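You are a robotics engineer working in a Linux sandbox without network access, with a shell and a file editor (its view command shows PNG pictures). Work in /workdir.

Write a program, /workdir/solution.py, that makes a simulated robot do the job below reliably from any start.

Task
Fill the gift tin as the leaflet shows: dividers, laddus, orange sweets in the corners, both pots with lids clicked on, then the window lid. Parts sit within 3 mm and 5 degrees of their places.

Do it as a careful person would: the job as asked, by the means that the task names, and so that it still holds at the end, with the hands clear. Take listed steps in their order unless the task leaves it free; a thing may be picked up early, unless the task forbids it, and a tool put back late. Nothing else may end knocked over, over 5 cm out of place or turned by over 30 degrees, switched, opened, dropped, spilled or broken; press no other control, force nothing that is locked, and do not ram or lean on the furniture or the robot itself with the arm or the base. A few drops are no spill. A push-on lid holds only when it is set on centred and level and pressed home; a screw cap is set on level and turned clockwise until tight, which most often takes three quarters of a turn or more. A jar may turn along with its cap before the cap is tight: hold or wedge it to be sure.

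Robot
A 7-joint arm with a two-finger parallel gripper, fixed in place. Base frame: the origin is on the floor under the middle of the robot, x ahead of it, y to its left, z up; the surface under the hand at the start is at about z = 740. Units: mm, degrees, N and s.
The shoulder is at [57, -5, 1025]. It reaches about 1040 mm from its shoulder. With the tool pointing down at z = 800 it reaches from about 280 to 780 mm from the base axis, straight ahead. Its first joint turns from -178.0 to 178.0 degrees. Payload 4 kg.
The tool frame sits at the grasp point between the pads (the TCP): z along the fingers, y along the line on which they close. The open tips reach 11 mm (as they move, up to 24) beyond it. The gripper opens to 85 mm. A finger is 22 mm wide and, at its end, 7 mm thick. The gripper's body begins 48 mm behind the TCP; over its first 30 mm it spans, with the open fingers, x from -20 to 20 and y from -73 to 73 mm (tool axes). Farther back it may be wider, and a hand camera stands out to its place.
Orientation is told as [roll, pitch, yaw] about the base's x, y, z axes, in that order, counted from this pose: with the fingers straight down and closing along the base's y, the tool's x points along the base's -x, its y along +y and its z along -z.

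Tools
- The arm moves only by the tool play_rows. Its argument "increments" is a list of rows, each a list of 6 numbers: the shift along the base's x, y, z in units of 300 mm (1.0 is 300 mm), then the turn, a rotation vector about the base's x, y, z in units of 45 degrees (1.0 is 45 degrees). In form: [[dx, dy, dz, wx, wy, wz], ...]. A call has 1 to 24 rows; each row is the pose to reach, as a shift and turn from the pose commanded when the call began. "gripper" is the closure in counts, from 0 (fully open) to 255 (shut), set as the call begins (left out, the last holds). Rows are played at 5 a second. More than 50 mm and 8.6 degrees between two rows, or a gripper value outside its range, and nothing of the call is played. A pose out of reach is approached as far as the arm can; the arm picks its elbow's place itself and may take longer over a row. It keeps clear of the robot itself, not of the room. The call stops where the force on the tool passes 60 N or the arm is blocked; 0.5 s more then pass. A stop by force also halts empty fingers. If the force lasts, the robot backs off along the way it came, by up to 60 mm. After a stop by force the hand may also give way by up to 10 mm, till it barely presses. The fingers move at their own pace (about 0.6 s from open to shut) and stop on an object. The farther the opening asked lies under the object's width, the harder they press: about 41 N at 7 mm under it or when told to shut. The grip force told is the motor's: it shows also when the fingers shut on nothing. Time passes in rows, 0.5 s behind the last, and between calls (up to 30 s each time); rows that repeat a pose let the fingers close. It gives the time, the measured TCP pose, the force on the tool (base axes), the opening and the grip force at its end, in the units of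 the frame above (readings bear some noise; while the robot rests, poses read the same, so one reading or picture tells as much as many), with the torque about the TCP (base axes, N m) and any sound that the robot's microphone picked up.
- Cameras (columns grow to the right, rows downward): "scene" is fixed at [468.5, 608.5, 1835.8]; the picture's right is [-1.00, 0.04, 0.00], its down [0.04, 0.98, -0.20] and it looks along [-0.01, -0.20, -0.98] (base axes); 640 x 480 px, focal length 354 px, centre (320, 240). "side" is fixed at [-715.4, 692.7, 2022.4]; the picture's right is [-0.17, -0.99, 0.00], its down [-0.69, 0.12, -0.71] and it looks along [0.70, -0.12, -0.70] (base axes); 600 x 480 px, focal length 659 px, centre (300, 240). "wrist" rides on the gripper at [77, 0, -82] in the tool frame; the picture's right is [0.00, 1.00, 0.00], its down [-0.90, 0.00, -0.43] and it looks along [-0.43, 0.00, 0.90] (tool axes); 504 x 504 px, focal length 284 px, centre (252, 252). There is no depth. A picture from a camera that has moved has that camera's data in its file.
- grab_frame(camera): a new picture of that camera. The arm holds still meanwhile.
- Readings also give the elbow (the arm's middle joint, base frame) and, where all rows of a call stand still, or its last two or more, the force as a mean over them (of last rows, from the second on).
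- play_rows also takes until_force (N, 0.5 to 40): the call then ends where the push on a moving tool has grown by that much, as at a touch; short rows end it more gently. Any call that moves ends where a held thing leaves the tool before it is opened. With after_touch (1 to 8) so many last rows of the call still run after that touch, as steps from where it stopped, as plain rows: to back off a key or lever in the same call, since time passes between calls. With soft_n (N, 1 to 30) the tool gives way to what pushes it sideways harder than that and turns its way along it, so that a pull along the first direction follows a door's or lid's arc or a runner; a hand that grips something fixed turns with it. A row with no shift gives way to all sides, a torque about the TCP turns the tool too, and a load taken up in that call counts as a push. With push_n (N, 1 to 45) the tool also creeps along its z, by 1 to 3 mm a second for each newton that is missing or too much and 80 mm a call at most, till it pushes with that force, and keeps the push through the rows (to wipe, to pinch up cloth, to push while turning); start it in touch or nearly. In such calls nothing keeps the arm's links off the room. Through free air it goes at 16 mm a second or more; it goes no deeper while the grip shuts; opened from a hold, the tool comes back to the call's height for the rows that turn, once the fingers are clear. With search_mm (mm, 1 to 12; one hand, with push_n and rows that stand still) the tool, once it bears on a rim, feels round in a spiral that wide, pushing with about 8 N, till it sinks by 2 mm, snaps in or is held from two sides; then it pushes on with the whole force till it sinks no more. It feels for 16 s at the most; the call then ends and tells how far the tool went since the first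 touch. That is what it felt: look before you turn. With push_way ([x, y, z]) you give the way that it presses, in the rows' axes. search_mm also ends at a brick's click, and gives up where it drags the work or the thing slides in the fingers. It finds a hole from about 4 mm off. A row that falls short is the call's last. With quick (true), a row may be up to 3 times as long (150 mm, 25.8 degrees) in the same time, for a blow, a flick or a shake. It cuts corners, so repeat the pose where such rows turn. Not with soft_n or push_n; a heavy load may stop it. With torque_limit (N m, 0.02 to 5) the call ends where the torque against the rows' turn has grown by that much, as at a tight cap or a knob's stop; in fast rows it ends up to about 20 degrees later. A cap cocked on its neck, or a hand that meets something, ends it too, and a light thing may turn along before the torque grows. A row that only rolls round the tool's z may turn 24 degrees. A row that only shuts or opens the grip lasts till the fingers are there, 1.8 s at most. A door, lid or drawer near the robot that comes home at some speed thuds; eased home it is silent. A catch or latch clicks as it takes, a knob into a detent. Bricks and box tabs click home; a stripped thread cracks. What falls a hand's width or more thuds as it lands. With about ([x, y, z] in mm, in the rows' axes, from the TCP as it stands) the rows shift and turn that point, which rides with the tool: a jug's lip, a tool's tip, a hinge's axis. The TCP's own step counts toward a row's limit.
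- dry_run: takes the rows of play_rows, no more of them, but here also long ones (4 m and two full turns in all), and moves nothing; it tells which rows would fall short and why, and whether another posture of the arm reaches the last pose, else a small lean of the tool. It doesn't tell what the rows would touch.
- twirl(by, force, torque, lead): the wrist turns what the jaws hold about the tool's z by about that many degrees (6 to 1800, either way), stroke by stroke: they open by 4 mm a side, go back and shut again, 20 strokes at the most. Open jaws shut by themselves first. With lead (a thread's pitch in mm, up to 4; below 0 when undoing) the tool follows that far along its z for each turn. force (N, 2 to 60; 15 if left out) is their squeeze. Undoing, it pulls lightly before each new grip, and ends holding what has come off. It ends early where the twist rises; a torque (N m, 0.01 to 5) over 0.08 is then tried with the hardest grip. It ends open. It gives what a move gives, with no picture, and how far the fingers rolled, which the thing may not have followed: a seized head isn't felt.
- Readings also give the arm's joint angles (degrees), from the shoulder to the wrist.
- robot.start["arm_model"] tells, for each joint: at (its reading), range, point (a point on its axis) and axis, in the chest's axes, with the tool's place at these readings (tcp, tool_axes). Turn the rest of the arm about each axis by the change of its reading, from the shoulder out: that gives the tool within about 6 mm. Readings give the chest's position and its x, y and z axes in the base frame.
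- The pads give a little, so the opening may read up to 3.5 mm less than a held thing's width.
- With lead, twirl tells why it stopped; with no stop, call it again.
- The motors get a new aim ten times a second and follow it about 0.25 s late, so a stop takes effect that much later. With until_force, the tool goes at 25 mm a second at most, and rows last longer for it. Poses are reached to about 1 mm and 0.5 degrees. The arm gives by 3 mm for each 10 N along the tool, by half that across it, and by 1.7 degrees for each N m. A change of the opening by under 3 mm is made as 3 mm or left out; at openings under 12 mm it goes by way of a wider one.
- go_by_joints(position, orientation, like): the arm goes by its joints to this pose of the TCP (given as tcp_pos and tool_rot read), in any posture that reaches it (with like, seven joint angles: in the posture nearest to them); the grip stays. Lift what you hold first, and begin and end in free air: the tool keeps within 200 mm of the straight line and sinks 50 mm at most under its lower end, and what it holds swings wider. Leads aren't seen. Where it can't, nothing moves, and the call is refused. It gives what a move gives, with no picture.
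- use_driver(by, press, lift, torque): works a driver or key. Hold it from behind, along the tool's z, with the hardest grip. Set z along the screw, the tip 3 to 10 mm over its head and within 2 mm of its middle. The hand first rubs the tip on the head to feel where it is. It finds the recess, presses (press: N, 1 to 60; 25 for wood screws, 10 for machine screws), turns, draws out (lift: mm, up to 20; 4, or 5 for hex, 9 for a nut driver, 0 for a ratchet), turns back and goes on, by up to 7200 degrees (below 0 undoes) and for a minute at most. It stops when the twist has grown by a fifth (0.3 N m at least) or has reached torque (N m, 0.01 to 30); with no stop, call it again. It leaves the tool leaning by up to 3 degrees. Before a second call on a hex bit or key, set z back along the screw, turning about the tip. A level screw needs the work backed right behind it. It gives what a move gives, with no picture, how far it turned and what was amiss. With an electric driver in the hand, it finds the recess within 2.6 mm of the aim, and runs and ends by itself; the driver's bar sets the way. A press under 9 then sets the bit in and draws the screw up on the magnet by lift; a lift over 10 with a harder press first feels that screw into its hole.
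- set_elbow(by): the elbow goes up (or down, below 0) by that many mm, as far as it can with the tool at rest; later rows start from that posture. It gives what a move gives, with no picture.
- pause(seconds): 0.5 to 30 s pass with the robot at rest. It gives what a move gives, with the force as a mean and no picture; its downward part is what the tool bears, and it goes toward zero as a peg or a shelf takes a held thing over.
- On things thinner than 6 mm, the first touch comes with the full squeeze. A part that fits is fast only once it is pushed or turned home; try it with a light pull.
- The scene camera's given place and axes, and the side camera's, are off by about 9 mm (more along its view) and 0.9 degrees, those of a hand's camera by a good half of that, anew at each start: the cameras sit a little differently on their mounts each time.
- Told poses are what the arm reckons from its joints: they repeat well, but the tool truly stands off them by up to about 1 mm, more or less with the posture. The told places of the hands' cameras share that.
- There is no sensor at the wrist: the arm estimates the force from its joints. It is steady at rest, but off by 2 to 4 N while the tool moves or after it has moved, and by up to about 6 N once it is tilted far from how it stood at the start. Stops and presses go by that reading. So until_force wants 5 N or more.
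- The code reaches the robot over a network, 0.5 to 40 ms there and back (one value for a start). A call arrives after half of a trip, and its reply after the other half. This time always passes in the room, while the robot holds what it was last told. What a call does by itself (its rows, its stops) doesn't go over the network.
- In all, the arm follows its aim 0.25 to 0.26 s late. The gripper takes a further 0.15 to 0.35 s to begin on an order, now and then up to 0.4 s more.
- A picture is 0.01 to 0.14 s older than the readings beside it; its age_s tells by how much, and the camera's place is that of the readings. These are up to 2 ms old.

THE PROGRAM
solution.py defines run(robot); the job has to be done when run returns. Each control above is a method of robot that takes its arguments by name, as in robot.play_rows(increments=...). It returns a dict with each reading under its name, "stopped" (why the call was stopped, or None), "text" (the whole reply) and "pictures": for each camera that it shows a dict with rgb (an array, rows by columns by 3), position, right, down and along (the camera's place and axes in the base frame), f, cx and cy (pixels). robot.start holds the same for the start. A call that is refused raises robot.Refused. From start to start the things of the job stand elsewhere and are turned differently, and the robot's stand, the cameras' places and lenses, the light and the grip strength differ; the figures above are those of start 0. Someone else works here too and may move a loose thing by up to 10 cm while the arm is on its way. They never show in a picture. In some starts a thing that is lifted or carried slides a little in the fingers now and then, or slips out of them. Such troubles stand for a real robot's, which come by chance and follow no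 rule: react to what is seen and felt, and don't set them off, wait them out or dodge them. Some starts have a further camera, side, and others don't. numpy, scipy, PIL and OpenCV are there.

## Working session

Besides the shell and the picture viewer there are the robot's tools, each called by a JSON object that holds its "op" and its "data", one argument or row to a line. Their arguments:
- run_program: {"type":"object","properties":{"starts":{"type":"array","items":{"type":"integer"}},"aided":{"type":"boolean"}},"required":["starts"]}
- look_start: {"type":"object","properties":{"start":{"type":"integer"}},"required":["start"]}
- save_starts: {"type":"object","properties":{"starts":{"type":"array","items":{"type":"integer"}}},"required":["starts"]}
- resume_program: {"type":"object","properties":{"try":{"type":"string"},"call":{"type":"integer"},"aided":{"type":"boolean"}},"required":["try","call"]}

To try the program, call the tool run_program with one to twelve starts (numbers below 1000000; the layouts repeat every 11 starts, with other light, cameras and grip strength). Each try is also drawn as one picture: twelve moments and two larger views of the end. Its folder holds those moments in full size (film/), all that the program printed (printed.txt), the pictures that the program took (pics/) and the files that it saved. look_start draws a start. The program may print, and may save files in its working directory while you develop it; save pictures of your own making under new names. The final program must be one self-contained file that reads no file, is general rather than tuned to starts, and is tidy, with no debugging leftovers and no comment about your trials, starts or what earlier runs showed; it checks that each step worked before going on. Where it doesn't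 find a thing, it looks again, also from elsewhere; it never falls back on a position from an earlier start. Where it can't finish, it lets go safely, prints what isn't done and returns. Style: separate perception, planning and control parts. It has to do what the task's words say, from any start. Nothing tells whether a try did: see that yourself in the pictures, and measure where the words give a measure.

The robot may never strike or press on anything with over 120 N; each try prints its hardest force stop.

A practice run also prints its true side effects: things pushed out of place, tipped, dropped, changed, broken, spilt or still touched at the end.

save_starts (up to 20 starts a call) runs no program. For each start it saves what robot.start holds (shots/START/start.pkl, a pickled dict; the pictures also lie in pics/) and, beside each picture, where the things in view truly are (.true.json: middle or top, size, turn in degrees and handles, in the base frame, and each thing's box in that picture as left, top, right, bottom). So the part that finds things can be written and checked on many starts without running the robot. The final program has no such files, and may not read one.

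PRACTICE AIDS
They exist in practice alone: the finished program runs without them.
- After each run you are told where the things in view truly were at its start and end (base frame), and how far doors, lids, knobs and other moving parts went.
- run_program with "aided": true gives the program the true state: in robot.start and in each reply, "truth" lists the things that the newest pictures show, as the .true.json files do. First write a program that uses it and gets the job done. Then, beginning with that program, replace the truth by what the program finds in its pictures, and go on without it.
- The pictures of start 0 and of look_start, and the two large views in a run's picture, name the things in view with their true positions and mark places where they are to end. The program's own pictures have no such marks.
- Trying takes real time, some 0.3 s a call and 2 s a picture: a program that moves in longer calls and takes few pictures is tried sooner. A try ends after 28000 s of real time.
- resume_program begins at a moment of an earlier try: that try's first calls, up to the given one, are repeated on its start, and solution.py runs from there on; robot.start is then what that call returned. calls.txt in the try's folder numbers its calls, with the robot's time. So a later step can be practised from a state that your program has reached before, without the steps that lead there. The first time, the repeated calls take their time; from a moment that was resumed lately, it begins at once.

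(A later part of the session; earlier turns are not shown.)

View /workdir/runs/038_start70/film.png

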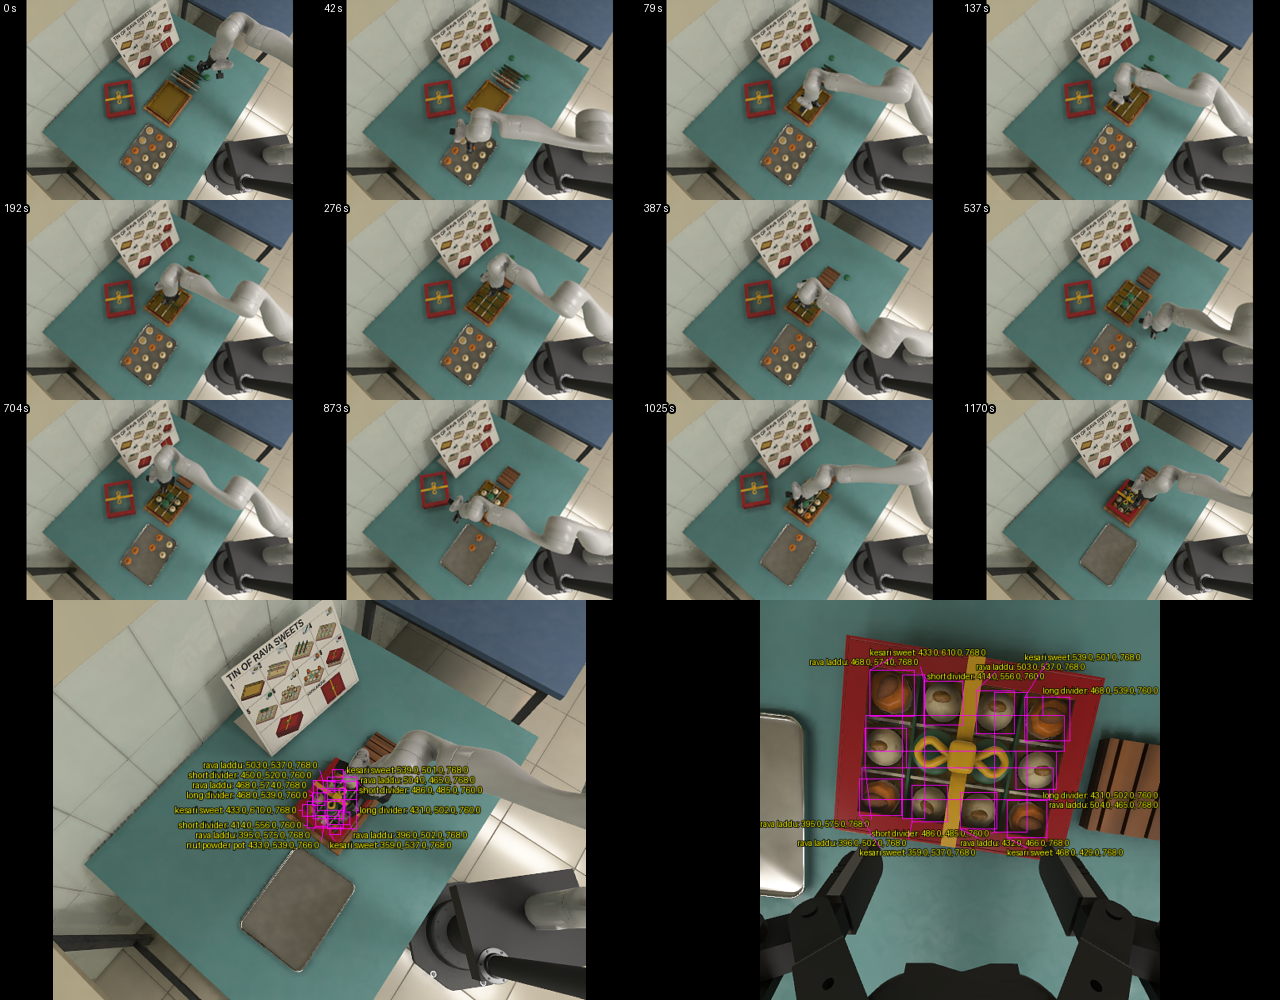

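```bash
cd /workdir; cp -r src /tmp/src_038; cat src/21_view.py src/22_outlines.py src/23_finders.py
```

```text
# ----------------------------------------------------------------------------------------------
# Perception: pictures and edge fitting
# ----------------------------------------------------------------------------------------------

TABLE_COLOUR = np.array([80.0, 118.0, 114.0])

# Hue, saturation and value ranges, once the picture is balanced on the table top.
COLOURS = {
    "table": ((158, 200), (0.17, 1), (0.08, 9)),
    "green": ((100, 158), (0.36, 1), (0.06, 9)),
    "red": ((-25, 12), (0.5, 1), (0.1, 9)),
    "gold": ((33, 58), (0.56, 1), (0.15, 9)),
    "orange": ((13, 35), (0.52, 1), (0.3, 9)),
    "brown": ((5, 36), (0.2, 0.68), (0.1, 0.5)),
    "cream": ((34, 78), (0.2, 0.45), (0.27, 9)),
    "ivory": ((25, 100), (0.04, 0.26), (0.35, 9)),
    "powder": ((33, 48), (0.4, 0.62), (0.4, 9)),
    "warm": ((10, 78), (0.13, 1), (0.12, 9)),
    "cocoa": ((-10, 23), (0.28, 0.8), (0.06, 0.6)),
    "grey": ((-60, 300), (0, 0.22), (0.15, 9)),
    "beige": ((36, 110), (0.2, 0.35), (0.2, 9)),
    "white": ((-60, 300), (0, 0.14), (0.45, 9)),
}


def colour_gains(rgb):
    """Channel gains that give the table top its usual colour; None if it isn't in the picture."""
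    hue, sat, val = cv2.split(cv2.cvtColor(np.float32(rgb) / 255, cv2.COLOR_RGB2HSV))
    table = (hue > 140) & (hue < 200) & (sat > 0.17) & (val > 0.22)
    return TABLE_COLOUR / np.median(rgb[table], axis=0) if table.mean() > 0.02 else None


class View:
    """A colour-balanced picture and its camera. A wrist view also knows the tool and its gap."""

    def __init__(self, picture, camera, gains, tool=None, gap=None):
        self.rgb = np.float32(picture["rgb"] * gains)
        self.focal = picture["f"]
        self.centre = np.array([picture["cx"], picture["cy"]]) - 0.5
        self.size = np.array(self.rgb.shape[1::-1])
        self.camera, self.tool, self.gap = camera, tool, gap
        self._masks = {}

    def pixels(self, in_camera):
        return in_camera[..., :2] / np.maximum(in_camera[..., 2:], 5.0) * self.focal + self.centre

    def project(self, points):
        return self.pixels(apply(inverse(self.camera), points))

    def on_plane(self, pixels, height):
        """Where the rays through these pixels meet a level plane."""
        flat = (np.asarray(pixels, float) - self.centre) / self.focal
        rays = np.c_[flat, np.ones(len(flat))] @ self.camera[:3, :3].T
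        run = (height - self.camera[2, 3]) / np.minimum(rays[:, 2], -0.02)
        return self.camera[:3, 3] + rays * run[:, None]

    @staticmethod
    def sample(image, pixels):
        """Interpolated values at a two-dimensional array of pixels."""
        return cv2.remap(image, np.float32(pixels), None, cv2.INTER_LINEAR)

    @cached_property
    def hsv(self):
        smooth = cv2.GaussianBlur(self.rgb, (0, 0), 0.7)
        hue, sat, val = cv2.split(cv2.cvtColor(smooth / 255, cv2.COLOR_RGB2HSV))
        return np.where(hue > 300, hue - 360, hue), sat, val

    def mask(self, colour):
        """1 where the picture has that colour; several names may be joined by "or"."""
        if colour not in self._masks:
            within = [[(c >= low) & (c <= high) for c, (low, high) in zip(self.hsv, COLOURS[name])]
                      for name in colour.split(" or ")]
            self._masks[colour] = np.float32(np.all(within, axis=1).any(0))
        return self._masks[colour]

    def cover(self, solids):
        """1 where any of these convex solids, given by their corners, lies in the picture."""
        covered = np.zeros(self.rgb.shape[:2], np.uint8)
        for corners in solids:
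            pixels = np.clip(self.project(corners), -5000, 5000)
            cv2.fillConvexPoly(covered, cv2.convexHull(np.int32(np.round(pixels))), 1)
        return covered

    @cached_property
    def clear(self):
        """1 where things may show: past the gripper, or for a fixed camera on the table top."""
        if self.tool is not None:
            covered = self.cover([apply(self.tool, corners) for corners in gripper_solids(self.gap)])
            return np.float32(1 - cv2.dilate(covered, np.ones((5, 5), np.uint8)))
        table = cv2.morphologyEx(np.uint8(self.mask("table")), cv2.MORPH_OPEN, np.ones((5, 5), np.uint8))
        patches = cv2.findContours(table, cv2.RETR_EXTERNAL, cv2.CHAIN_APPROX_SIMPLE)[0]
        top = np.zeros(table.shape, np.float32)
        if patches:
            cv2.fillConvexPoly(top, cv2.convexHull(max(patches, key=cv2.contourArea)), 1)
        return top

    def hide(self, corners):
        """Leaves a convex solid out of what the picture is taken to show."""
        self.clear = self.clear * (1 - cv2.dilate(self.cover([corners]), np.ones((5, 5), np.uint8)))

    def lay(self, pose, edges):
        """Pixels and outward normals of the edges of a thing with this pose in the camera."""
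        at = self.pixels(apply(pose, edges[:, :3]))
        along = unit(self.pixels(apply(pose, edges[:, :3] + 0.1 * edges[:, 3:6])) - at)
        outward = self.pixels(apply(pose, edges[:, :3] + 0.1 * edges[:, 6:9])) - at
        normals = np.c_[along[:, 1], -along[:, 0]]
        return at, normals * np.where((normals * outward).sum(1) < 0, -1, 1)[:, None]

    def shows(self, pixels, clear, margin=3):
        inside = np.all((pixels > margin) & (pixels < self.size - 1 - margin), axis=-1)
        column, row = np.moveaxis(np.clip(np.round(pixels), 0, self.size - 1).astype(int), -1, 0)
        return inside if clear is None else inside & (clear[row, column] > 0.5)

    def trace(self, at, normals, contrast, reach, inside=None):
        """Finds each edge along its normal; gives the pixels and the heights of the steps.

        With a colour for the inside, any step that leaves this colour counts, whatever its contrast.
        """
        steps = np.arange(-reach - 1.5, reach + 1.6, 0.5)
        across = at[:, None] + normals[:, None] * steps[None, :, None]
        along = np.c_[-normals[:, 1], normals[:, 0]][:, None]
        colour = np.mean([self.sample(self.rgb, across + along * s) for s in (-1, 0, 1)], axis=0)
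        drop = (colour[:, :-4] + colour[:, 1:-3] - colour[:, 3:-1] - colour[:, 4:]) / 2
        if inside is None:
            slope = np.einsum("nkc,nc->nk", drop, contrast)
        else:
            within = self.sample(self.mask(inside), across[:, 2:-2] - 3 * normals[:, None])
            slope = np.linalg.norm(drop, axis=2) * cv2.blur(within, (3, 1))
        steps = steps[3:-3]
        before, here, after = slope[:, :-2], slope[:, 1:-1], slope[:, 2:]
        peaks = np.where((here >= before) & (here >= after), here, 0)
        best = np.argmax(peaks * np.exp(-0.5 * (steps / reach) ** 2), axis=1)
        a, b, c, height = (v[np.arange(len(at)), best] for v in (before, here, after, peaks))
        fine = 0.25 * (a - c) / np.minimum(a - 2 * b + c, -1e-6)
        return at + normals * (steps[best] + np.clip(fine, -0.5, 0.5))[:, None], height


@dataclass
class Sighting:
    """A model seen in one view: parameters give its pose in the camera, the eye its edges."""

    view: View
    outline: object
    in_camera: object
    clear: object = None
    inside: str = None

    def edges(self, x):
        """The pose, the edges that the picture can show, their pixels and their normals."""
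        pose = self.in_camera(x)
        edges = self.outline(inverse(pose)[:3, 3])
        at, normals = self.view.lay(pose, edges)
        seen = self.view.shows(at, self.clear) & (apply(pose, edges[:, :3])[:, 2] > 20)
        return pose, edges[seen], at[seen], normals[seen]


@dataclass
class Fit:
    """Fitted parameters, and how many of the model's visible edge points bear them out."""

    x: np.ndarray
    hits: int
    visible: int

    @property
    def share(self):
        return self.hits / max(self.visible, 1)


def fit_edges(sightings, x, spread, reaches=(6, 3, 2), least_step=7.0):
    """Moves the models onto the pictures' edges; spread is how far each parameter may stray."""
    x = origin = np.array(x, float)
    hits = visible = 0
    for reach in reaches:
        matches, visible = [], 0
        for sighting in sightings:
            _, edges, at, normals = sighting.edges(x)
            if len(edges):
                found, step = sighting.view.trace(at, normals, edges[:, 9:], reach, sighting.inside)
                good = step > least_step
                matches.append((sighting, edges[good, :3], found[good], normals[good]))
                visible += len(edges)

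        def misses(x):
            gaps = [((s.view.pixels(apply(s.in_camera(x), points)) - found) * normals).sum(1)
                    for s, points, found, normals in matches]
            return np.concatenate(gaps + [np.zeros(0)])

        def cost(x):
            scale = 0.2 * reach
            gaps = misses(x)
            tamed = np.sign(gaps) * scale * np.sqrt(np.log1p((gaps / scale) ** 2))
            return np.r_[tamed, 0.5 * (x - origin) / spread]

        x = least_squares(cost, x, max_nfev=20, ftol=1e-5).x
        hits = int((np.abs(misses(x)) < 1.0).sum())
    return Fit(x, hits, visible)


def search_edges(sighting, x, spans, width=2.0, full_step=30.0):
    """The point of a parameter grid around x at which the model's edges meet most contrast."""
    pose, edges, _, normals = sighting.edges(x)
    if not len(edges):
        return np.array(x, float)
    view = sighting.view
    grid = np.array(x, float) + np.array(list(itertools.product(*spans)), float)
    poses = np.array([sighting.in_camera(point) for point in grid])
    at = view.pixels(np.einsum("gij,nj->gni", poses[:, :3, :3], edges[:, :3]) + poses[:, None, :3, 3])
    smooth = cv2.GaussianBlur(view.rgb, (0, 0), width / 2)
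    drop = view.sample(smooth, at - normals * width) - view.sample(smooth, at + normals * width)
    step = np.clip(np.einsum("gnc,nc->gn", drop, edges[:, 9:]), -full_step / 2, full_step)
    return grid[np.argmax((step * view.shows(at, sighting.clear, width + 1)).sum(1))]


def span(reach, step):
    return np.arange(-reach, reach + step / 2, step)


# ----------------------------------------------------------------------------------------------
# Perception: outlines. An outline gives, for an eye in the thing's own frame, rows of
# point (3), tangent (3), outward direction (3) and the colour contrast across the edge (3).
# ----------------------------------------------------------------------------------------------

DARKER, BRIGHTER = (-0.3, -0.6, -0.6), (0.6, 0.6, 0.3)
WARMER, REDDER, YELLOWER = (0.9, -0.3, -0.5), (0.8, -0.8, 0.0), (0.2, 0.7, -0.9)
CREAMIER, GREENER, PALER = (0.8, 0.3, -1.0), (-1.0, 1.3, -0.5), (0.1, 0.2, 0.7)


def edge_rows(points, tangents, outward, contrast):
    return np.hstack(np.broadcast_arrays(points, tangents, outward, contrast)).astype(float)


def line(start, end, outward, contrast, count):
    points = np.linspace(start, end, count)
    return edge_rows(points, unit(points[-1] - points[0]), outward, contrast)


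def circle(radius, height, count=48):
    angles = np.arange(count) * 2 * np.pi / count
    return np.c_[radius * np.cos(angles), radius * np.sin(angles), np.broadcast_to(height, count)]


def ring(radius, height, contrast):
    outward = circle(1, 0)
    return edge_rows(circle(radius, height), np.cross(UP, outward), outward, contrast)


def lathe(profile):
    """Points on a round body with this list of (radius, height)."""
    return np.vstack([circle(radius, height) for radius, height in profile])


def silhouette(points, contrast, eye):
    """The edges of a convex body as the eye sees it."""
    sight = unit(points.mean(0) - eye)
    first = unit(np.cross(sight, Y_AXIS if abs(sight[1]) < 0.9 else X_AXIS))
    outward = circle(1, 0)[:, :2] @ np.array([first, np.cross(sight, first)])
    rays = (points - eye) / ((points - eye) @ sight)[:, None]
    farthest = points[np.argmax(outward @ rays.T, axis=1)]
    return edge_rows(farthest, np.cross(sight, outward), outward, contrast)


def rectangle(half, height, contrast, count=20, inward=False):
    """The four sides of a level rectangle."""
    sides = []
    for axis, sign in itertools.product((0, 1), (1, -1)):
        normal, along = np.eye(3)[axis] * sign, np.eye(3)[1 - axis] * (half[1 - axis] - 6)
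        middle = normal * half[axis] + UP * height
        sides.append(line(middle - along, middle + along, -normal if inward else normal, contrast, count))
    return np.vstack(sides)


def facing(edges, eye):
    """How far the eye lies on the outward side of each edge."""
    return ((eye - edges[:, :3]) * edges[:, 6:9]).sum(1)


def block(half, height, contrast, eye):
    """The silhouette of a box that stands on the table."""
    edges = rectangle(half, height, contrast)
    edges[facing(edges, eye) > 0, 2] = 0
    return edges


def gripper_outline(eye):
    """The pads and the palm of the open gripper, as the hand camera sees them."""
    edges = []
    for s in (1, -1):
        edges += [
            line((-11.59, s * 42.93, -23), (-11.59, s * 42.93, 5), -X_AXIS, DARKER, 14),
            line((-6, s * 42.93, 11.58), (7, s * 42.93, 11.58), UP, DARKER, 8),
            line((11, s * 45.43, 7.5), (11, s * 48.43, 7.5), UP, DARKER, 5),
            line((11, s * 48.98, 4), (11, s * 48.98, 8.5), s * Y_AXIS, DARKER, 3),
            line((-11, s * 44.13, -26.38), (-11, s * 45.93, -26.38), -UP, DARKER, 3),
            line((10.02, s * 9.5, -48.55), (10.02, s * 14.5, -48.55), UP, DARKER, 6),
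            line((10.02, s * 1.5, -50.26), (10.02, s * 7, -48.77), UP, DARKER, 6),
            line((10.02, s * 15.42, -49.55), (10.02, s * 15.42, -51.05), s * Y_AXIS, DARKER, 3),
        ]
    return np.vstack(edges)


TIN_INNER_RIM = rectangle(TIN_INSIDE, RIM_HEIGHT, BRIGHTER, 24, inward=True)
TIN_OUTER_RIM = rectangle(TIN_OUTSIDE, RIM_HEIGHT, YELLOWER, 24)
FRAME_TOP = rectangle(FRAME_HALF, FRAME_HEIGHT, WARMER, 24)


def rim_outline(eye):
    return np.vstack([TIN_INNER_RIM[facing(TIN_INNER_RIM, eye) > 15], TIN_OUTER_RIM])


def tin_outline(eye):
    """The tin's rim and the wooden frame in which it stands with a little play."""
    beyond = -facing(FRAME_TOP, eye)
    return np.vstack([rim_outline(eye), FRAME_TOP[(beyond > 5) & (beyond < 0.9 * (eye[2] - FRAME_HEIGHT))]])


def rack_outline(eye):
    return block(RACK_HALF, RACK_HEIGHT, WARMER, eye)


def window_lid_outline(eye):
    ribbon = [line((s * RIBBON_HALF, t * 22, LID_HEIGHT + 1), (s * RIBBON_HALF, t * 58, LID_HEIGHT + 1),
                   s * X_AXIS, YELLOWER, 6) for s in (1, -1) for t in (1, -1)]
    return np.vstack([block(LID_HALF, LID_HEIGHT, REDDER, eye),
                      rectangle(WINDOW_HALF, LID_HEIGHT, REDDER, inward=True)] + ribbon)


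def divider_outline(half, contrast, eye):
    """The top face of a divider."""
    side, top = DIVIDER_THICKNESS / 2, DIVIDER_HEIGHT
    edges = []
    for s in (1, -1):
        edges += [line((2 - half, s * side, top), (half - 2, s * side, top), s * Y_AXIS, contrast, 40),
                  line((s * half, -0.5, top), (s * half, 0.5, top), s * X_AXIS, contrast, 4)]
    return np.vstack(edges)


def pot_outline(eye):
    """The rim of an open pot, and the powder where the rim doesn't hide its edge."""
    inner = ring(16.45, 32, CREAMIER)
    inner[facing(inner, eye) < 0, 2] = 29.5
    return np.vstack([inner, ring(18.25, 32, BRIGHTER)])


LADDU_BODY = lathe([(18.3 * np.cos(a), 18.4 + 18.3 * np.sin(a)) for a in np.radians(range(-40, 61, 10))])
ORANGE_BODY = lathe([(17.95, 12.6), (17.95, 28.1), (13, 33)])
POT_LID_BODY = lathe([(20.8, 0), (20.8, 8.56)])


@dataclass(frozen=True)
class Kind:
    """A kind of thing: how it looks, its half sizes, and the height at which it shows its colour."""

    name: str
    colour: str
    outline: object
    half: tuple
    height: float
    shows_at: float
    is_round: bool = False


TIN = Kind("tin", "gold", tin_outline, FRAME_HALF, RIM_HEIGHT, 20)
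RACK = Kind("rack", "brown", rack_outline, RACK_HALF, RACK_HEIGHT, RACK_HEIGHT)
LEAFLET = Kind("leaflet", "white", None, (LEAFLET_HALF, 0), LEAFLET_HEIGHT, 0)
WINDOW_LID = Kind("window lid", "red", window_lid_outline, LID_HALF, KNOB_TOP, LID_HEIGHT)
LONG_DIVIDER = Kind("long divider", "ivory", partial(divider_outline, 101.5, PALER), (101.5, 1.5), 20, 20)
SHORT_DIVIDER = Kind("short divider", "green", partial(divider_outline, 76.0, GREENER), (76.0, 1.5), 20, 20)
POT = Kind("pot", "powder", pot_outline, (20, 20), 32, 30, True)
POT_LID = Kind("pot lid", "green", partial(silhouette, POT_LID_BODY, GREENER), (20.8, 20.8), 8.6, 6, True)
LADDU = Kind("laddu", "cream", partial(silhouette, LADDU_BODY, CREAMIER), (19, 19), 38, 20, True)
ORANGE = Kind("orange sweet", "orange", partial(silhouette, ORANGE_BODY, REDDER), (19, 19), 37, 24, True)
SWEETS, DIVIDERS = (LADDU, ORANGE), (LONG_DIVIDER, SHORT_DIVIDER)
ROUND_KINDS = (POT, POT_LID) + SWEETS
# ----------------------------------------------------------------------------------------------
# Perception: rough finding. A picture's colours are laid flat on a level plane and compared with
# a pattern: a list of (colour, weight, region), with regions given in the thing's own frame.
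# ----------------------------------------------------------------------------------------------

def box(half_x, half_y, middle_y=0.0):
    return lambda x, y: (np.abs(x) <= half_x) & (np.abs(y - middle_y) <= half_y)


def disc(radius):
    return lambda x, y: np.hypot(x, y) <= radius


def between(inner, outer):
    return lambda x, y: outer(x, y) & ~inner(x, y)


def round_pattern(colour, inner, outer):
    return [(colour, 1, disc(inner)), (colour, -1, between(disc(outer), disc(outer + 6)))]


PATTERNS = {
    TIN: [("gold", 1, box(102, 77)), ("gold", -1, between(box(110, 85), box(135, 110))),
          ("table", -1, box(122, 97))],
    RACK: [("brown", 1.2, box(*RACK_HALF)), ("brown", -1.2, between(box(54, 70), box(72, 84))),
           ("table", -0.5, box(*RACK_HALF))],
    LEAFLET: [("white", 0.7, box(LEAFLET_HALF, 10, 10)), ("table", 0.3, box(LEAFLET_HALF, 12, -15)),
              ("white", -0.7, box(LEAFLET_HALF, 12, -15)), ("red", 0.8, box(160, 20, 45)),
              ("white", -0.3, between(box(LEAFLET_HALF + 5, 10, 10), box(LEAFLET_HALF + 45, 10, 10)))],
    WINDOW_LID: [("red", 1, between(box(*WINDOW_HALF), box(*LID_HALF))), ("red", -0.5, box(80, 55)),
                 ("red", -0.5, between(box(114, 88), box(130, 104))), ("gold", 0.3, box(6, 80))],
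    POT: round_pattern("powder", 15, 18),
    POT_LID: round_pattern("green", 19, 24),
    LADDU: round_pattern("cream", 17, 21),
    ORANGE: round_pattern("orange", 17, 22),
}


def spot(kind, view, middle, reach, foot, least=0.45, pattern=None, masks=None):
    """Rough poses, the best first, of things of this kind within reach of a place."""
    pattern = pattern or PATTERNS[kind]
    masks = masks or {colour: view.mask(colour) * view.clear for colour, _, _ in pattern}
    step = 1.5 if kind.is_round else 3.0 if reach < 400 else 4.0
    ticks, own = span(reach, step), span(step * round((np.hypot(*kind.half) + 50) / step), step)
    x, y = np.meshgrid(middle[0] + ticks, middle[1] + ticks)
    pixels = view.project(np.dstack([x, y, np.full_like(x, foot + kind.shows_at)]))
    flat = {colour: view.sample(masks[colour], pixels) for colour, _, _ in pattern}
    yaws = [0] if kind.is_round else np.arange(0, 360 if kind is LEAFLET else 180, 4)
    best, best_yaw = np.full(x.shape, -np.inf), np.zeros(x.shape)
    for yaw in yaws:
        u, v = np.moveaxis(np.dstack(np.meshgrid(own, own)) @ turn("z", yaw)[:2, :2], -1, 0)
        kernels = dict.fromkeys(flat, 0)
        for colour, weight, region in pattern:
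            kernels[colour] = kernels[colour] + weight * region(u, v) / region(u, v).sum()
        score = sum(cv2.filter2D(flat[c], -1, kernels[c], borderType=cv2.BORDER_CONSTANT) for c in flat)
        best, best_yaw = np.maximum(best, score), np.where(score > best, yaw, best_yaw)
    poses = []
    while best.max() > least and len(poses) < 20:
        peak = np.unravel_index(np.argmax(best), best.shape)
        poses.append(level(x[peak], y[peak], foot, best_yaw[peak]))
        best[np.hypot(x - x[peak], y - y[peak]) < 1.6 * kind.half[0]] = -np.inf
    return poses
```

```bash
cd /workdir; cat src/24_measuring.py src/25_strays.py
```

```text
# ----------------------------------------------------------------------------------------------
# Perception: measuring. A spread tells how far a pose may be off, along and about its own axes.
# ----------------------------------------------------------------------------------------------

FIXED = 0.01


def sightings_of(outline, views, rough, inside=None):
    return [Sighting(view, outline, lambda x, near=inverse(view.camera) @ rough: near @ nudge(x), view.clear, inside)
            for view in views]


def refine(outline, views, rough, spread, reaches=(6, 3, 2), search=None, inside=None):
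    """The pose near a rough one that the pictures show, and the fit that backs it."""
    sightings = sightings_of(outline, views, rough, inside)
    x = np.zeros(6) if search is None else search_edges(sightings[-1], np.zeros(6), search)
    fit = fit_edges(sightings, x, np.array(spread, float), reaches)
    return rough @ nudge(fit.x), fit


def gripper_sighting(view):
    return Sighting(view, gripper_outline, lambda x: inverse(CAMERA_MOUNT @ nudge(x[:6])))


def mount_from_gripper(view):
    """How the hand camera sits off its mount, from a picture of the open gripper."""
    sighting = gripper_sighting(view)
    x = search_edges(sighting, np.zeros(6), [span(16, 2), span(16, 2), span(18, 3), [0], [0], [0]])
    return fit_edges([sighting], x, np.array([20, 20, 20, 0.5, 0.5, 0.5]))


def mount_and_tin(views, mount_error, tin):
    """The camera's error and the tin's pose, fitted together to pictures from several sides."""
    def tin_at(x):
        return tin @ level(*x[6:])

    def tin_in_camera(view, x):
        return inverse(view.tool @ CAMERA_MOUNT @ nudge(x[:6])) @ tin_at(x)

    sightings = [gripper_sighting(view) for view in views]
    sightings += [Sighting(view, tin_outline, partial(tin_in_camera, view), view.clear) for view in views]
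    fit = fit_edges(sightings, np.r_[mount_error, np.zeros(4)], np.array([3, 3, 3, 1, 1, 1, 5, 5, 5, 3]), (5, 3, 2))
    return fit.x[:6], tin_at(fit.x), fit


def perched_tin(view, seat):
    """The tin's pose if it has been lifted from its seat onto the edge of its frame, else None."""
    tin, fit = refine(rim_outline, [view], seat, (5, 5, 3, 2, 2, 2), (9, 5, 3, 2))
    return tin if fit.hits > 80 and fit.share > 0.7 and tin[2, 3] > seat[2, 3] + 2 else None


def closed_tin(view, tin, dividers):
    """The tin's pose from the dividers that show through the window, given as kinds and places."""
    def in_camera(place, x):
        return inverse(view.camera) @ tin @ nudge(x) @ place

    sightings = [Sighting(view, kind.outline, partial(in_camera, place), view.clear) for kind, place in dividers]
    return tin @ nudge(fit_edges(sightings, np.zeros(6), np.array([2, 2, FIXED, FIXED, FIXED, 0.5]), (5, 3, 2)).x)


def colour_share(view, colour, points):
    """The share of these points, of those in plain sight, that has this colour."""
    pixels = view.project(points)
    pixels = pixels[view.shows(pixels, view.clear)]
    return float(view.sample(view.mask(colour), pixels[None]).mean()) if len(pixels) else 0.0


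SWATCHES = {
    LONG_DIVIDER: np.linspace((-90, 0, DIVIDER_HEIGHT), (90, 0, DIVIDER_HEIGHT), 40),
    SHORT_DIVIDER: np.linspace((-70, 0, DIVIDER_HEIGHT), (70, 0, DIVIDER_HEIGHT), 40),
    POT: circle(9, 30), POT_LID: circle(14, 8.6), LADDU: circle(15, 29), ORANGE: circle(15, 30),
    WINDOW_LID: rectangle((99, 73), LID_HEIGHT, 0 * UP)[:, :3],
}


def standing(kind, rise=FIXED):
    """The spread of an upright part whose height may be off by rise."""
    return 5 + rise, 5 + rise, rise, FIXED, FIXED, FIXED if kind.is_round else 2


# How a part may be off in its place: a divider's ends are guided, but it may not be quite down.
SEATED = {WINDOW_LID: (5, 5, 5, 2, 2, 2), **dict.fromkeys(DIVIDERS, (1, FIXED, 6, FIXED, 3, FIXED)),
          **dict.fromkeys(ROUND_KINDS, standing(POT))}


def confirm(kind, view, rough, spread=None, reaches=(7, 3, 2), least=0.45):
    """The pose of a part that shows near a rough pose, or None."""
    found, best = None, 0.8
    for inside in (None, kind.colour) if kind in SWEETS else (None,):
        pose, fit = refine(kind.outline, [view], rough, spread or standing(kind), reaches, inside=inside)
        coloured = colour_share(view, kind.colour, apply(pose, SWATCHES[kind]))
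        if fit.hits >= 18 and fit.share > least and coloured > 0.15 and fit.share + coloured > best:
            found, best = pose, fit.share + coloured
    return found


def along_sight(view, kind, pose, foot):
    """The pose, moved along the line of sight till its foot is at that height."""
    middle = view.project(raised(pose, kind.shows_at)[None, :3, 3])
    return level(*view.on_plane(middle, foot + kind.shows_at)[0, :2], foot, yaw_of(pose))


def find_round(kind, view, middle, reach, table, tin):
    """Poses of the round parts of a kind that stand within reach of a place."""
    poses = []
    for rough in spot(kind, view, middle, reach, table + TRAY_FLOOR):
        pose = confirm(kind, view, rough, standing(kind, 15), (9, 5, 3, 2))
        if pose is None:
            continue
        if lies_in(tin, pose):
            foot = tin[2, 3] + TIN_FLOOR
        elif colour_share(view, "table", apply(pose, circle(36, 0))) > 0.3:
            foot = table
        else:
            foot = table + TRAY_FLOOR
        if abs(pose[2, 3] - foot) < 12:
            poses.append(confirm(kind, view, along_sight(view, kind, pose, foot), reaches=(3, 2), least=0.6))
    return [pose for pose in poses if pose is not None]


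def find_box(kind, view, middle, reach, table):
    """The pose of the tin, the rack or the window lid within reach of a place, or None."""
    for rough in spot(kind, view, middle, reach, table, 0.35)[:2]:
        pose, fit = refine(kind.outline, [view], rough, (9, 9, FIXED, FIXED, FIXED, 3), (8, 4, 2),
                           [span(6, 1.5), span(6, 1.5), [0], [0], [0], span(3, 1)])
        if fit.hits > 40 and fit.share > 0.6:
            return pose
    return None


def find_dividers(view, rack):
    """The kinds and poses of the dividers that stand in the rack."""
    found = []
    for slot in (rack @ level(0, y, RACK_FLOOR) for y in RACK_SLOTS):
        shares = [colour_share(view, kind.colour, apply(slot, SWATCHES[kind])) for kind in DIVIDERS]
        if max(shares) > 0.25:
            found.append((DIVIDERS[int(np.argmax(shares))], slot))
    return found


def row_direction(poses):
    """The direction of the long rows of things that stand in a grid."""
    places = np.array([pose[0, 3] + 1j * pose[1, 3] for pose in poses])
    steps = (places[:, None] - places).ravel()
    steps = steps[(np.abs(steps) > 45) & (np.abs(steps) < 80)]
    angle = np.angle(np.sum(steps ** 4)) / 4
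    laid = places * np.exp(-1j * angle)
    return np.degrees(angle) + (0 if laid.real.std() > laid.imag.std() else 90)


class Eyes:
    """The cameras, with their colour balance and the hand camera's true place."""

    def __init__(self, robot, arm):
        self.robot, self.arm = robot, arm
        self.mount_error = np.zeros(6)
        self.gains = {}
        self.fixed_cameras = [name for name in ("scene", "side") if name in robot.start["pictures"]]

    def _grab(self, name):
        picture = self.robot.grab_frame(camera=name)["pictures"][name]
        gains = colour_gains(picture["rgb"])
        self.gains[name] = self.gains.get(name, np.ones(3)) if gains is None else gains
        return picture

    def fixed(self, name="scene"):
        picture = self._grab(name)
        axes = np.c_[picture["right"], picture["down"], picture["along"]]
        return View(picture, frame(picture["position"], axes), self.gains[name])

    def wrist(self):
        self.arm.rest()
        picture = self._grab("wrist")
        return View(picture, self.arm.pose @ self.mount, self.gains["wrist"], self.arm.pose, self.arm.gap)

    @property
    def mount(self):
        return CAMERA_MOUNT @ nudge(self.mount_error)
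# ----------------------------------------------------------------------------------------------
# Perception: parts that have fallen and may lie any way round. Their coloured surfaces are laid
# over several pictures, in many poses, and the pose that covers its colours best is kept.
# ----------------------------------------------------------------------------------------------

@dataclass
class Skin:
    """Patches of one colour on a part: their middles, and their normals scaled by their areas."""

    colour: str
    points: np.ndarray
    normals: np.ndarray
    reward: float = 1.0  # less for a colour that other things have too


def round_skin(colour, profile, reward=1.0, step=4.0):
    """A surface of revolution; its list of (radius, height) runs from the bottom up."""
    points, normals = [], []
    for start, end in itertools.pairwise(np.array(profile, float)):
        rings = int(np.linalg.norm(end - start) / step) + 1
        wider, higher = (end - start) / rings
        for radius, height in start + np.outer(np.arange(rings) + 0.5, (wider, higher)):
            count = int(2 * np.pi * radius / step) + 3
            points.append(circle(radius, height, count))
            normals.append(circle(higher, -wider, count) * 2 * np.pi * radius / count)
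    return Skin(colour, np.vstack(points), np.vstack(normals), reward)


def box_skin(colour, half, height, steps, hole=(0, 0)):
    """The faces of a box, less a hole that runs through its top and bottom."""
    size = np.array([2 * half[0], 2 * half[1], height])
    counts = np.ceil(size / steps)
    ticks = [((np.arange(n) + 0.5) / n - 0.5) * length for n, length in zip(counts, size)]
    points, normals = [], []
    for axis, sign in itertools.product(range(3), (1, -1)):
        face = box_corners(*[[sign * size[i] / 2] if i == axis else ticks[i] for i in range(3)])
        face = face[np.any(np.abs(face[:, :2]) >= hole, axis=1)]
        points.append(face + UP * height / 2)
        normals.append(np.tile(sign * np.eye(3)[axis] * np.prod(np.delete(size / counts, axis)), (len(face), 1)))
    return Skin(colour, np.vstack(points), np.vstack(normals))


CUP = [(0, 0), (14, 0), (18.8, 12.6)]
SKINS = {
    LONG_DIVIDER: [box_skin("grey or beige", LONG_DIVIDER.half, DIVIDER_HEIGHT, (9, 1.5, 3))],
    SHORT_DIVIDER: [box_skin("green", SHORT_DIVIDER.half, DIVIDER_HEIGHT, (7, 1.5, 3))],
    POT: [round_skin("powder", [(16.5, 31), (0, 31)]), round_skin("grey", [(0, 0), (20, 0), (20, 23), (18, 32)], 0.5)],
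    POT_LID: [round_skin("green", [(0, 0), (20.8, 0), (20.8, 8.6), (0, 8.6)], step=3)],
    LADDU: [round_skin("cream", [(17.4, 12.6), (18.3, 18.4), (17.2, 24.7), (14, 30.2), (9.2, 34.2)]),
            round_skin("cocoa", CUP, 0.6), round_skin("warm", [(9.2, 34.2), (5, 37), (0, 38)])],
    ORANGE: [round_skin("orange", [(18, 12.6), (18, 28.1), (13, 33)]),
             round_skin("grey", CUP, 0.6), round_skin("warm", [(13, 33), (0, 35)])],
    WINDOW_LID: [box_skin("red", LID_HALF, LID_HEIGHT, (12, 12, 9), WINDOW_HALF)],
}
BODIES = {
    **{kind: box_corners(*np.outer(kind.half, (-1, 1)), (0, DIVIDER_HEIGHT)) for kind in DIVIDERS},
    POT: lathe([(20, 0), (20, 23), (18.3, 32)])[::2],
    POT_LID: POT_LID_BODY[::2],
    LADDU: lathe([(14, 0), (18.8, 12.6), (18.3, 18.4), (17.2, 24.7), (14, 30.2), (9.2, 34.2), (4, 37)])[::2],
    ORANGE: lathe([(14, 0), (18.8, 12.6), (18, 28.1), (13, 33)])[::2],
    WINDOW_LID: box_corners(*np.outer(LID_HALF, (-1, 1)), (0, LID_HEIGHT)),
}
EDGE_STEP = 0.25
NOTCHES = {LONG_DIVIDER: box_corners((-CELL_PITCH, 0, CELL_PITCH), [0], (13, 15, 17)),
           SHORT_DIVIDER: box_corners((-CELL_PITCH / 2, CELL_PITCH / 2), [0], (3, 5, 7))}


def middle_of(kind, pose):
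    return apply(pose, UP * (LID_HEIGHT if kind is WINDOW_LID else kind.height) / 2)


def hull_of(kind):
    return np.vstack([skin.points for skin in SKINS[kind]])


def colour_signs(view, kind, known):
    """For each colour of a kind: above 0 where the view has it, -1 where not, 0 on known things that have it."""
    signs = {}
    for skin in SKINS[kind]:
        solids = [apply(pose, own.points) for other, pose in known for own in SKINS[other] if own.colour == skin.colour]
        explained = cv2.dilate(view.cover(solids), np.ones((5, 5), np.uint8))
        signs[skin.colour] = ((1 + skin.reward) * view.mask(skin.colour) - 1) * view.clear * (1 - explained)
    return signs


def spot_strays(kind, view, middle, reach, table, known):
    """Rough poses, the best first, at which the view has colours of this kind that nothing known explains."""
    masks = {colour: np.float32(signs > 0) for colour, signs in list(colour_signs(view, kind, known).items())[:2]}
    if kind in DIVIDERS:
        length = kind.half[0]
        patterns = [[(colour, 1, box(length - 5, 5)), (colour, -1, between(box(length, 14), box(length, 24)))]
                    for colour in masks]
    else:
        patterns = [round_pattern(colour, 12, 24) for colour in masks] if kind.is_round else [PATTERNS[kind][:3]]
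    return [pose for pattern in patterns
            for pose in spot(kind, view, middle, reach, table, 0.4 if kind.is_round else 0.2, pattern, masks)[:3]]


def edge_field(view, signs):
    """The edges by the right colours, as (cos, sin) of twice their direction; sharp ones have length 1."""
    coloured = cv2.dilate(np.uint8(np.max(list(signs.values()), axis=0) > 0), np.ones((7, 7), np.uint8))
    smooth = cv2.GaussianBlur(np.sqrt(view.rgb), (0, 0), 0.8)
    x, y = (cv2.Sobel(smooth, -1, *order, scale=1 / 8) for order in ((1, 0), (0, 1)))
    weight = view.clear * coloured / ((x * x + y * y).sum(2) + EDGE_STEP ** 2)
    return np.dstack([(x * x - y * y).sum(2) * weight, 2 * (x * y).sum(2) * weight])


def in_camera(kind, view, points, rotations, middles):
    """A part's points as a camera has them, for each of many poses."""
    to_camera = inverse(view.camera)
    turned = np.float32(np.swapaxes(to_camera[:3, :3] @ rotations, 1, 2))
    return np.float32(points - middle_of(kind, np.eye(4))) @ turned + np.float32(apply(to_camera, middles))[:, None], turned


def cover_scores(kind, view, signs, rotations, middles):
    """For each pose, the part's area in sight that has the right colour, less the area that hasn't."""
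    scores = 0
    for skin in SKINS[kind]:
        points, turned = in_camera(kind, view, skin.points, rotations, middles)
        toward = -np.einsum("gni,gni->gn", np.float32(skin.normals) @ turned, points)
        areas = np.maximum(toward, 0) / np.maximum(np.sqrt(np.einsum("gni,gni->gn", points, points)), 1)
        scores = scores + (areas * view.sample(signs[skin.colour], view.pixels(points))).sum(1)
    return scores / sum(np.linalg.norm(skin.normals, axis=1).sum() / 4 for skin in SKINS[kind])


def outline_scores(kind, view, field, rotations, middles):
    """For each pose, the share of the part's outline that runs along edges of the picture."""
    pixels = np.float32(view.pixels(in_camera(kind, view, BODIES[kind], rotations, middles)[0]))
    ways, steps = (20, 2) if kind.is_round else (10, 14)
    outermost = np.argmax(np.float32(circle(1, 0, ways)[:, :2]) @ np.swapaxes(pixels, 1, 2), axis=2)
    corners = np.take_along_axis(pixels, outermost[..., None], axis=1)
    sides = np.roll(corners, -1, axis=1) - corners
    along = corners[:, :, None] + sides[:, :, None] * np.float32((np.arange(steps) + 0.5) / steps)[:, None]
    found = view.sample(field, along.reshape(len(pixels), -1, 2)).reshape(along.shape).mean(2)
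    x, y = sides[..., 0], sides[..., 1]
    lengths = np.hypot(x, y) + 1e-3
    return (((y * y - x * x) * found[..., 0] - 2 * x * y * found[..., 1]) / lengths).sum(1) / lengths.sum(1)


def score_of(scores, kind, views, pictures, pose):
    """One of the two scores above for a single pose, as a mean over the views."""
    return np.mean([scores(kind, view, own, pose[None, :3, :3], middle_of(kind, pose)[None])
                    for view, own in zip(views, pictures)])


def fit_skin(kind, views, signs, fields, rough, chance, count=1200, keep=60):
    """A pose near a rough one in which a part of this kind covers its colours and edges well."""
    spread = (8, 8, 12, 90, 90, 0) if kind.is_round else (14, 7, 12, 90, 6, 4) if kind in DIVIDERS else (8, 8, 12, 5, 5, 3)
    axes, best = turn("z", bearing_of(rough[:3, 0])), np.zeros((1, 6))
    for narrowing in np.minimum(0.76 ** np.arange(-1, 15), 1):
        parent, one, other = best[chance.integers(len(best), size=(3, count))]
        guesses = parent + chance.random((count, 1)) * (one - other) + chance.normal(size=(count, 6)) * spread * narrowing
        guesses = np.vstack([best, guesses])
        rotations = axes @ turn("xyz", guesses[:, 3:])
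        middles = middle_of(kind, rough) + guesses[:, :3] @ axes.T
        scores, blur = 0, partial(cv2.GaussianBlur, ksize=(0, 0), sigmaX=0.7 + 3 * narrowing)
        growth = np.ones((1 + 2 * int(4.5 * narrowing),) * 2, np.uint8)
        for view, own, field in zip(views, signs, fields):
            lenient = {colour: blur(cv2.dilate(sign, growth)) for colour, sign in own.items()}
            scores = (scores + cover_scores(kind, view, lenient, rotations, middles)
                      + outline_scores(kind, view, blur(field), rotations, middles))
        order = np.argsort(-scores)
        best = guesses[order[:keep]]
    return frame(middles[order[0]], rotations[order[0]]) @ frame(-middle_of(kind, np.eye(4)))


def turned_over(kind, pose):
    return pose @ frame(UP * kind.height, turn("x", 180))


def mouth_score(view, lid):
    """Above 0 if a pot lid's open side shows where this pose has it, below 0 if its top shows there."""
    turned_to_eye = unit(lid[:3, 3] - view.camera[:3, 3]) @ lid[:3, 2]
    _, fit = refine(lambda eye: ring(18.3, 0, DARKER), [view], lid, (0.7, 0.7) + (FIXED,) * 4, (2, 2))
    return max(turned_to_eye - 0.25, 0) * (fit.share - 0.6)


def lid_way_up(views, pose, expected):
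    return max(pose, turned_over(POT_LID, pose),
               key=lambda lid: sum(mouth_score(view, lid) for view in views) + 0.12 * lid[:3, 2] @ expected[:3, 2])


def divider_way_up(kind, views, pose):
    """Tells the two long edges of a divider apart by its notches."""
    guesses = [way @ level(along, 0, 0) for way in (pose, turned_over(kind, pose)) for along in span(4, 0.5)]
    colour = SKINS[kind][0].colour
    return min(guesses, key=lambda guess: sum(colour_share(view, colour, apply(guess, NOTCHES[kind])) for view in views)
               + 0.02 * np.linalg.norm(middle_of(kind, guess) - middle_of(kind, pose)))


def measure_stray(kind, views, rough, known, table):
    """The pose of a part near a rough one, exactly level if it stands upright; None if it doesn't show."""
    signs = [colour_signs(view, kind, known) for view in views]
    fields = [edge_field(view, own) for view, own in zip(views, signs)]
    cover_of = partial(score_of, cover_scores, kind, views)
    outline_of = partial(score_of, outline_scores, kind, views, fields)
    pose = max((fit_skin(kind, views, signs, fields, rough, np.random.default_rng(seed)) for seed in range(2)),
               key=lambda guess: cover_of(signs, guess) + outline_of(guess))
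    cover, in_sight = cover_of(signs, pose), cover_of([dict.fromkeys(signs[0], view.clear) for view in views], pose)
    if cover <= 0.2 * in_sight or outline_of(pose) < 0.62:
        return None
    if kind in DIVIDERS + (POT_LID,) and pose[2, 2] < 0:
        pose = turned_over(kind, pose)
    upright = level(*middle_of(kind, pose) - middle_of(kind, np.eye(4)), bearing_of(pose[:3, 0]))
    upright, fit = refine(kind.outline, views, upright, standing(kind, 3), (7, 3, 2))
    as_good = kind.is_round and upright[2, 3] < table + 12 and cover_of(signs, upright) > 0.87 * cover
    if fit.share > 0.55 and (tilt_of(pose) < 16 or as_good):
        floors = table + np.array([0, TRAY_FLOOR, TIN_FLOOR])
        foot = next(iter(floors[np.abs(floors - upright[2, 3]) < 2]), upright[2, 3])
        pose = level(*upright[:2, 3], foot if kind.is_round else upright[2, 3], yaw_of(upright))
    if kind is POT_LID:
        return lid_way_up(views, pose, rough)
    return divider_way_up(kind, views, pose) if kind in DIVIDERS and tilt_of(pose) > 45 else pose
```

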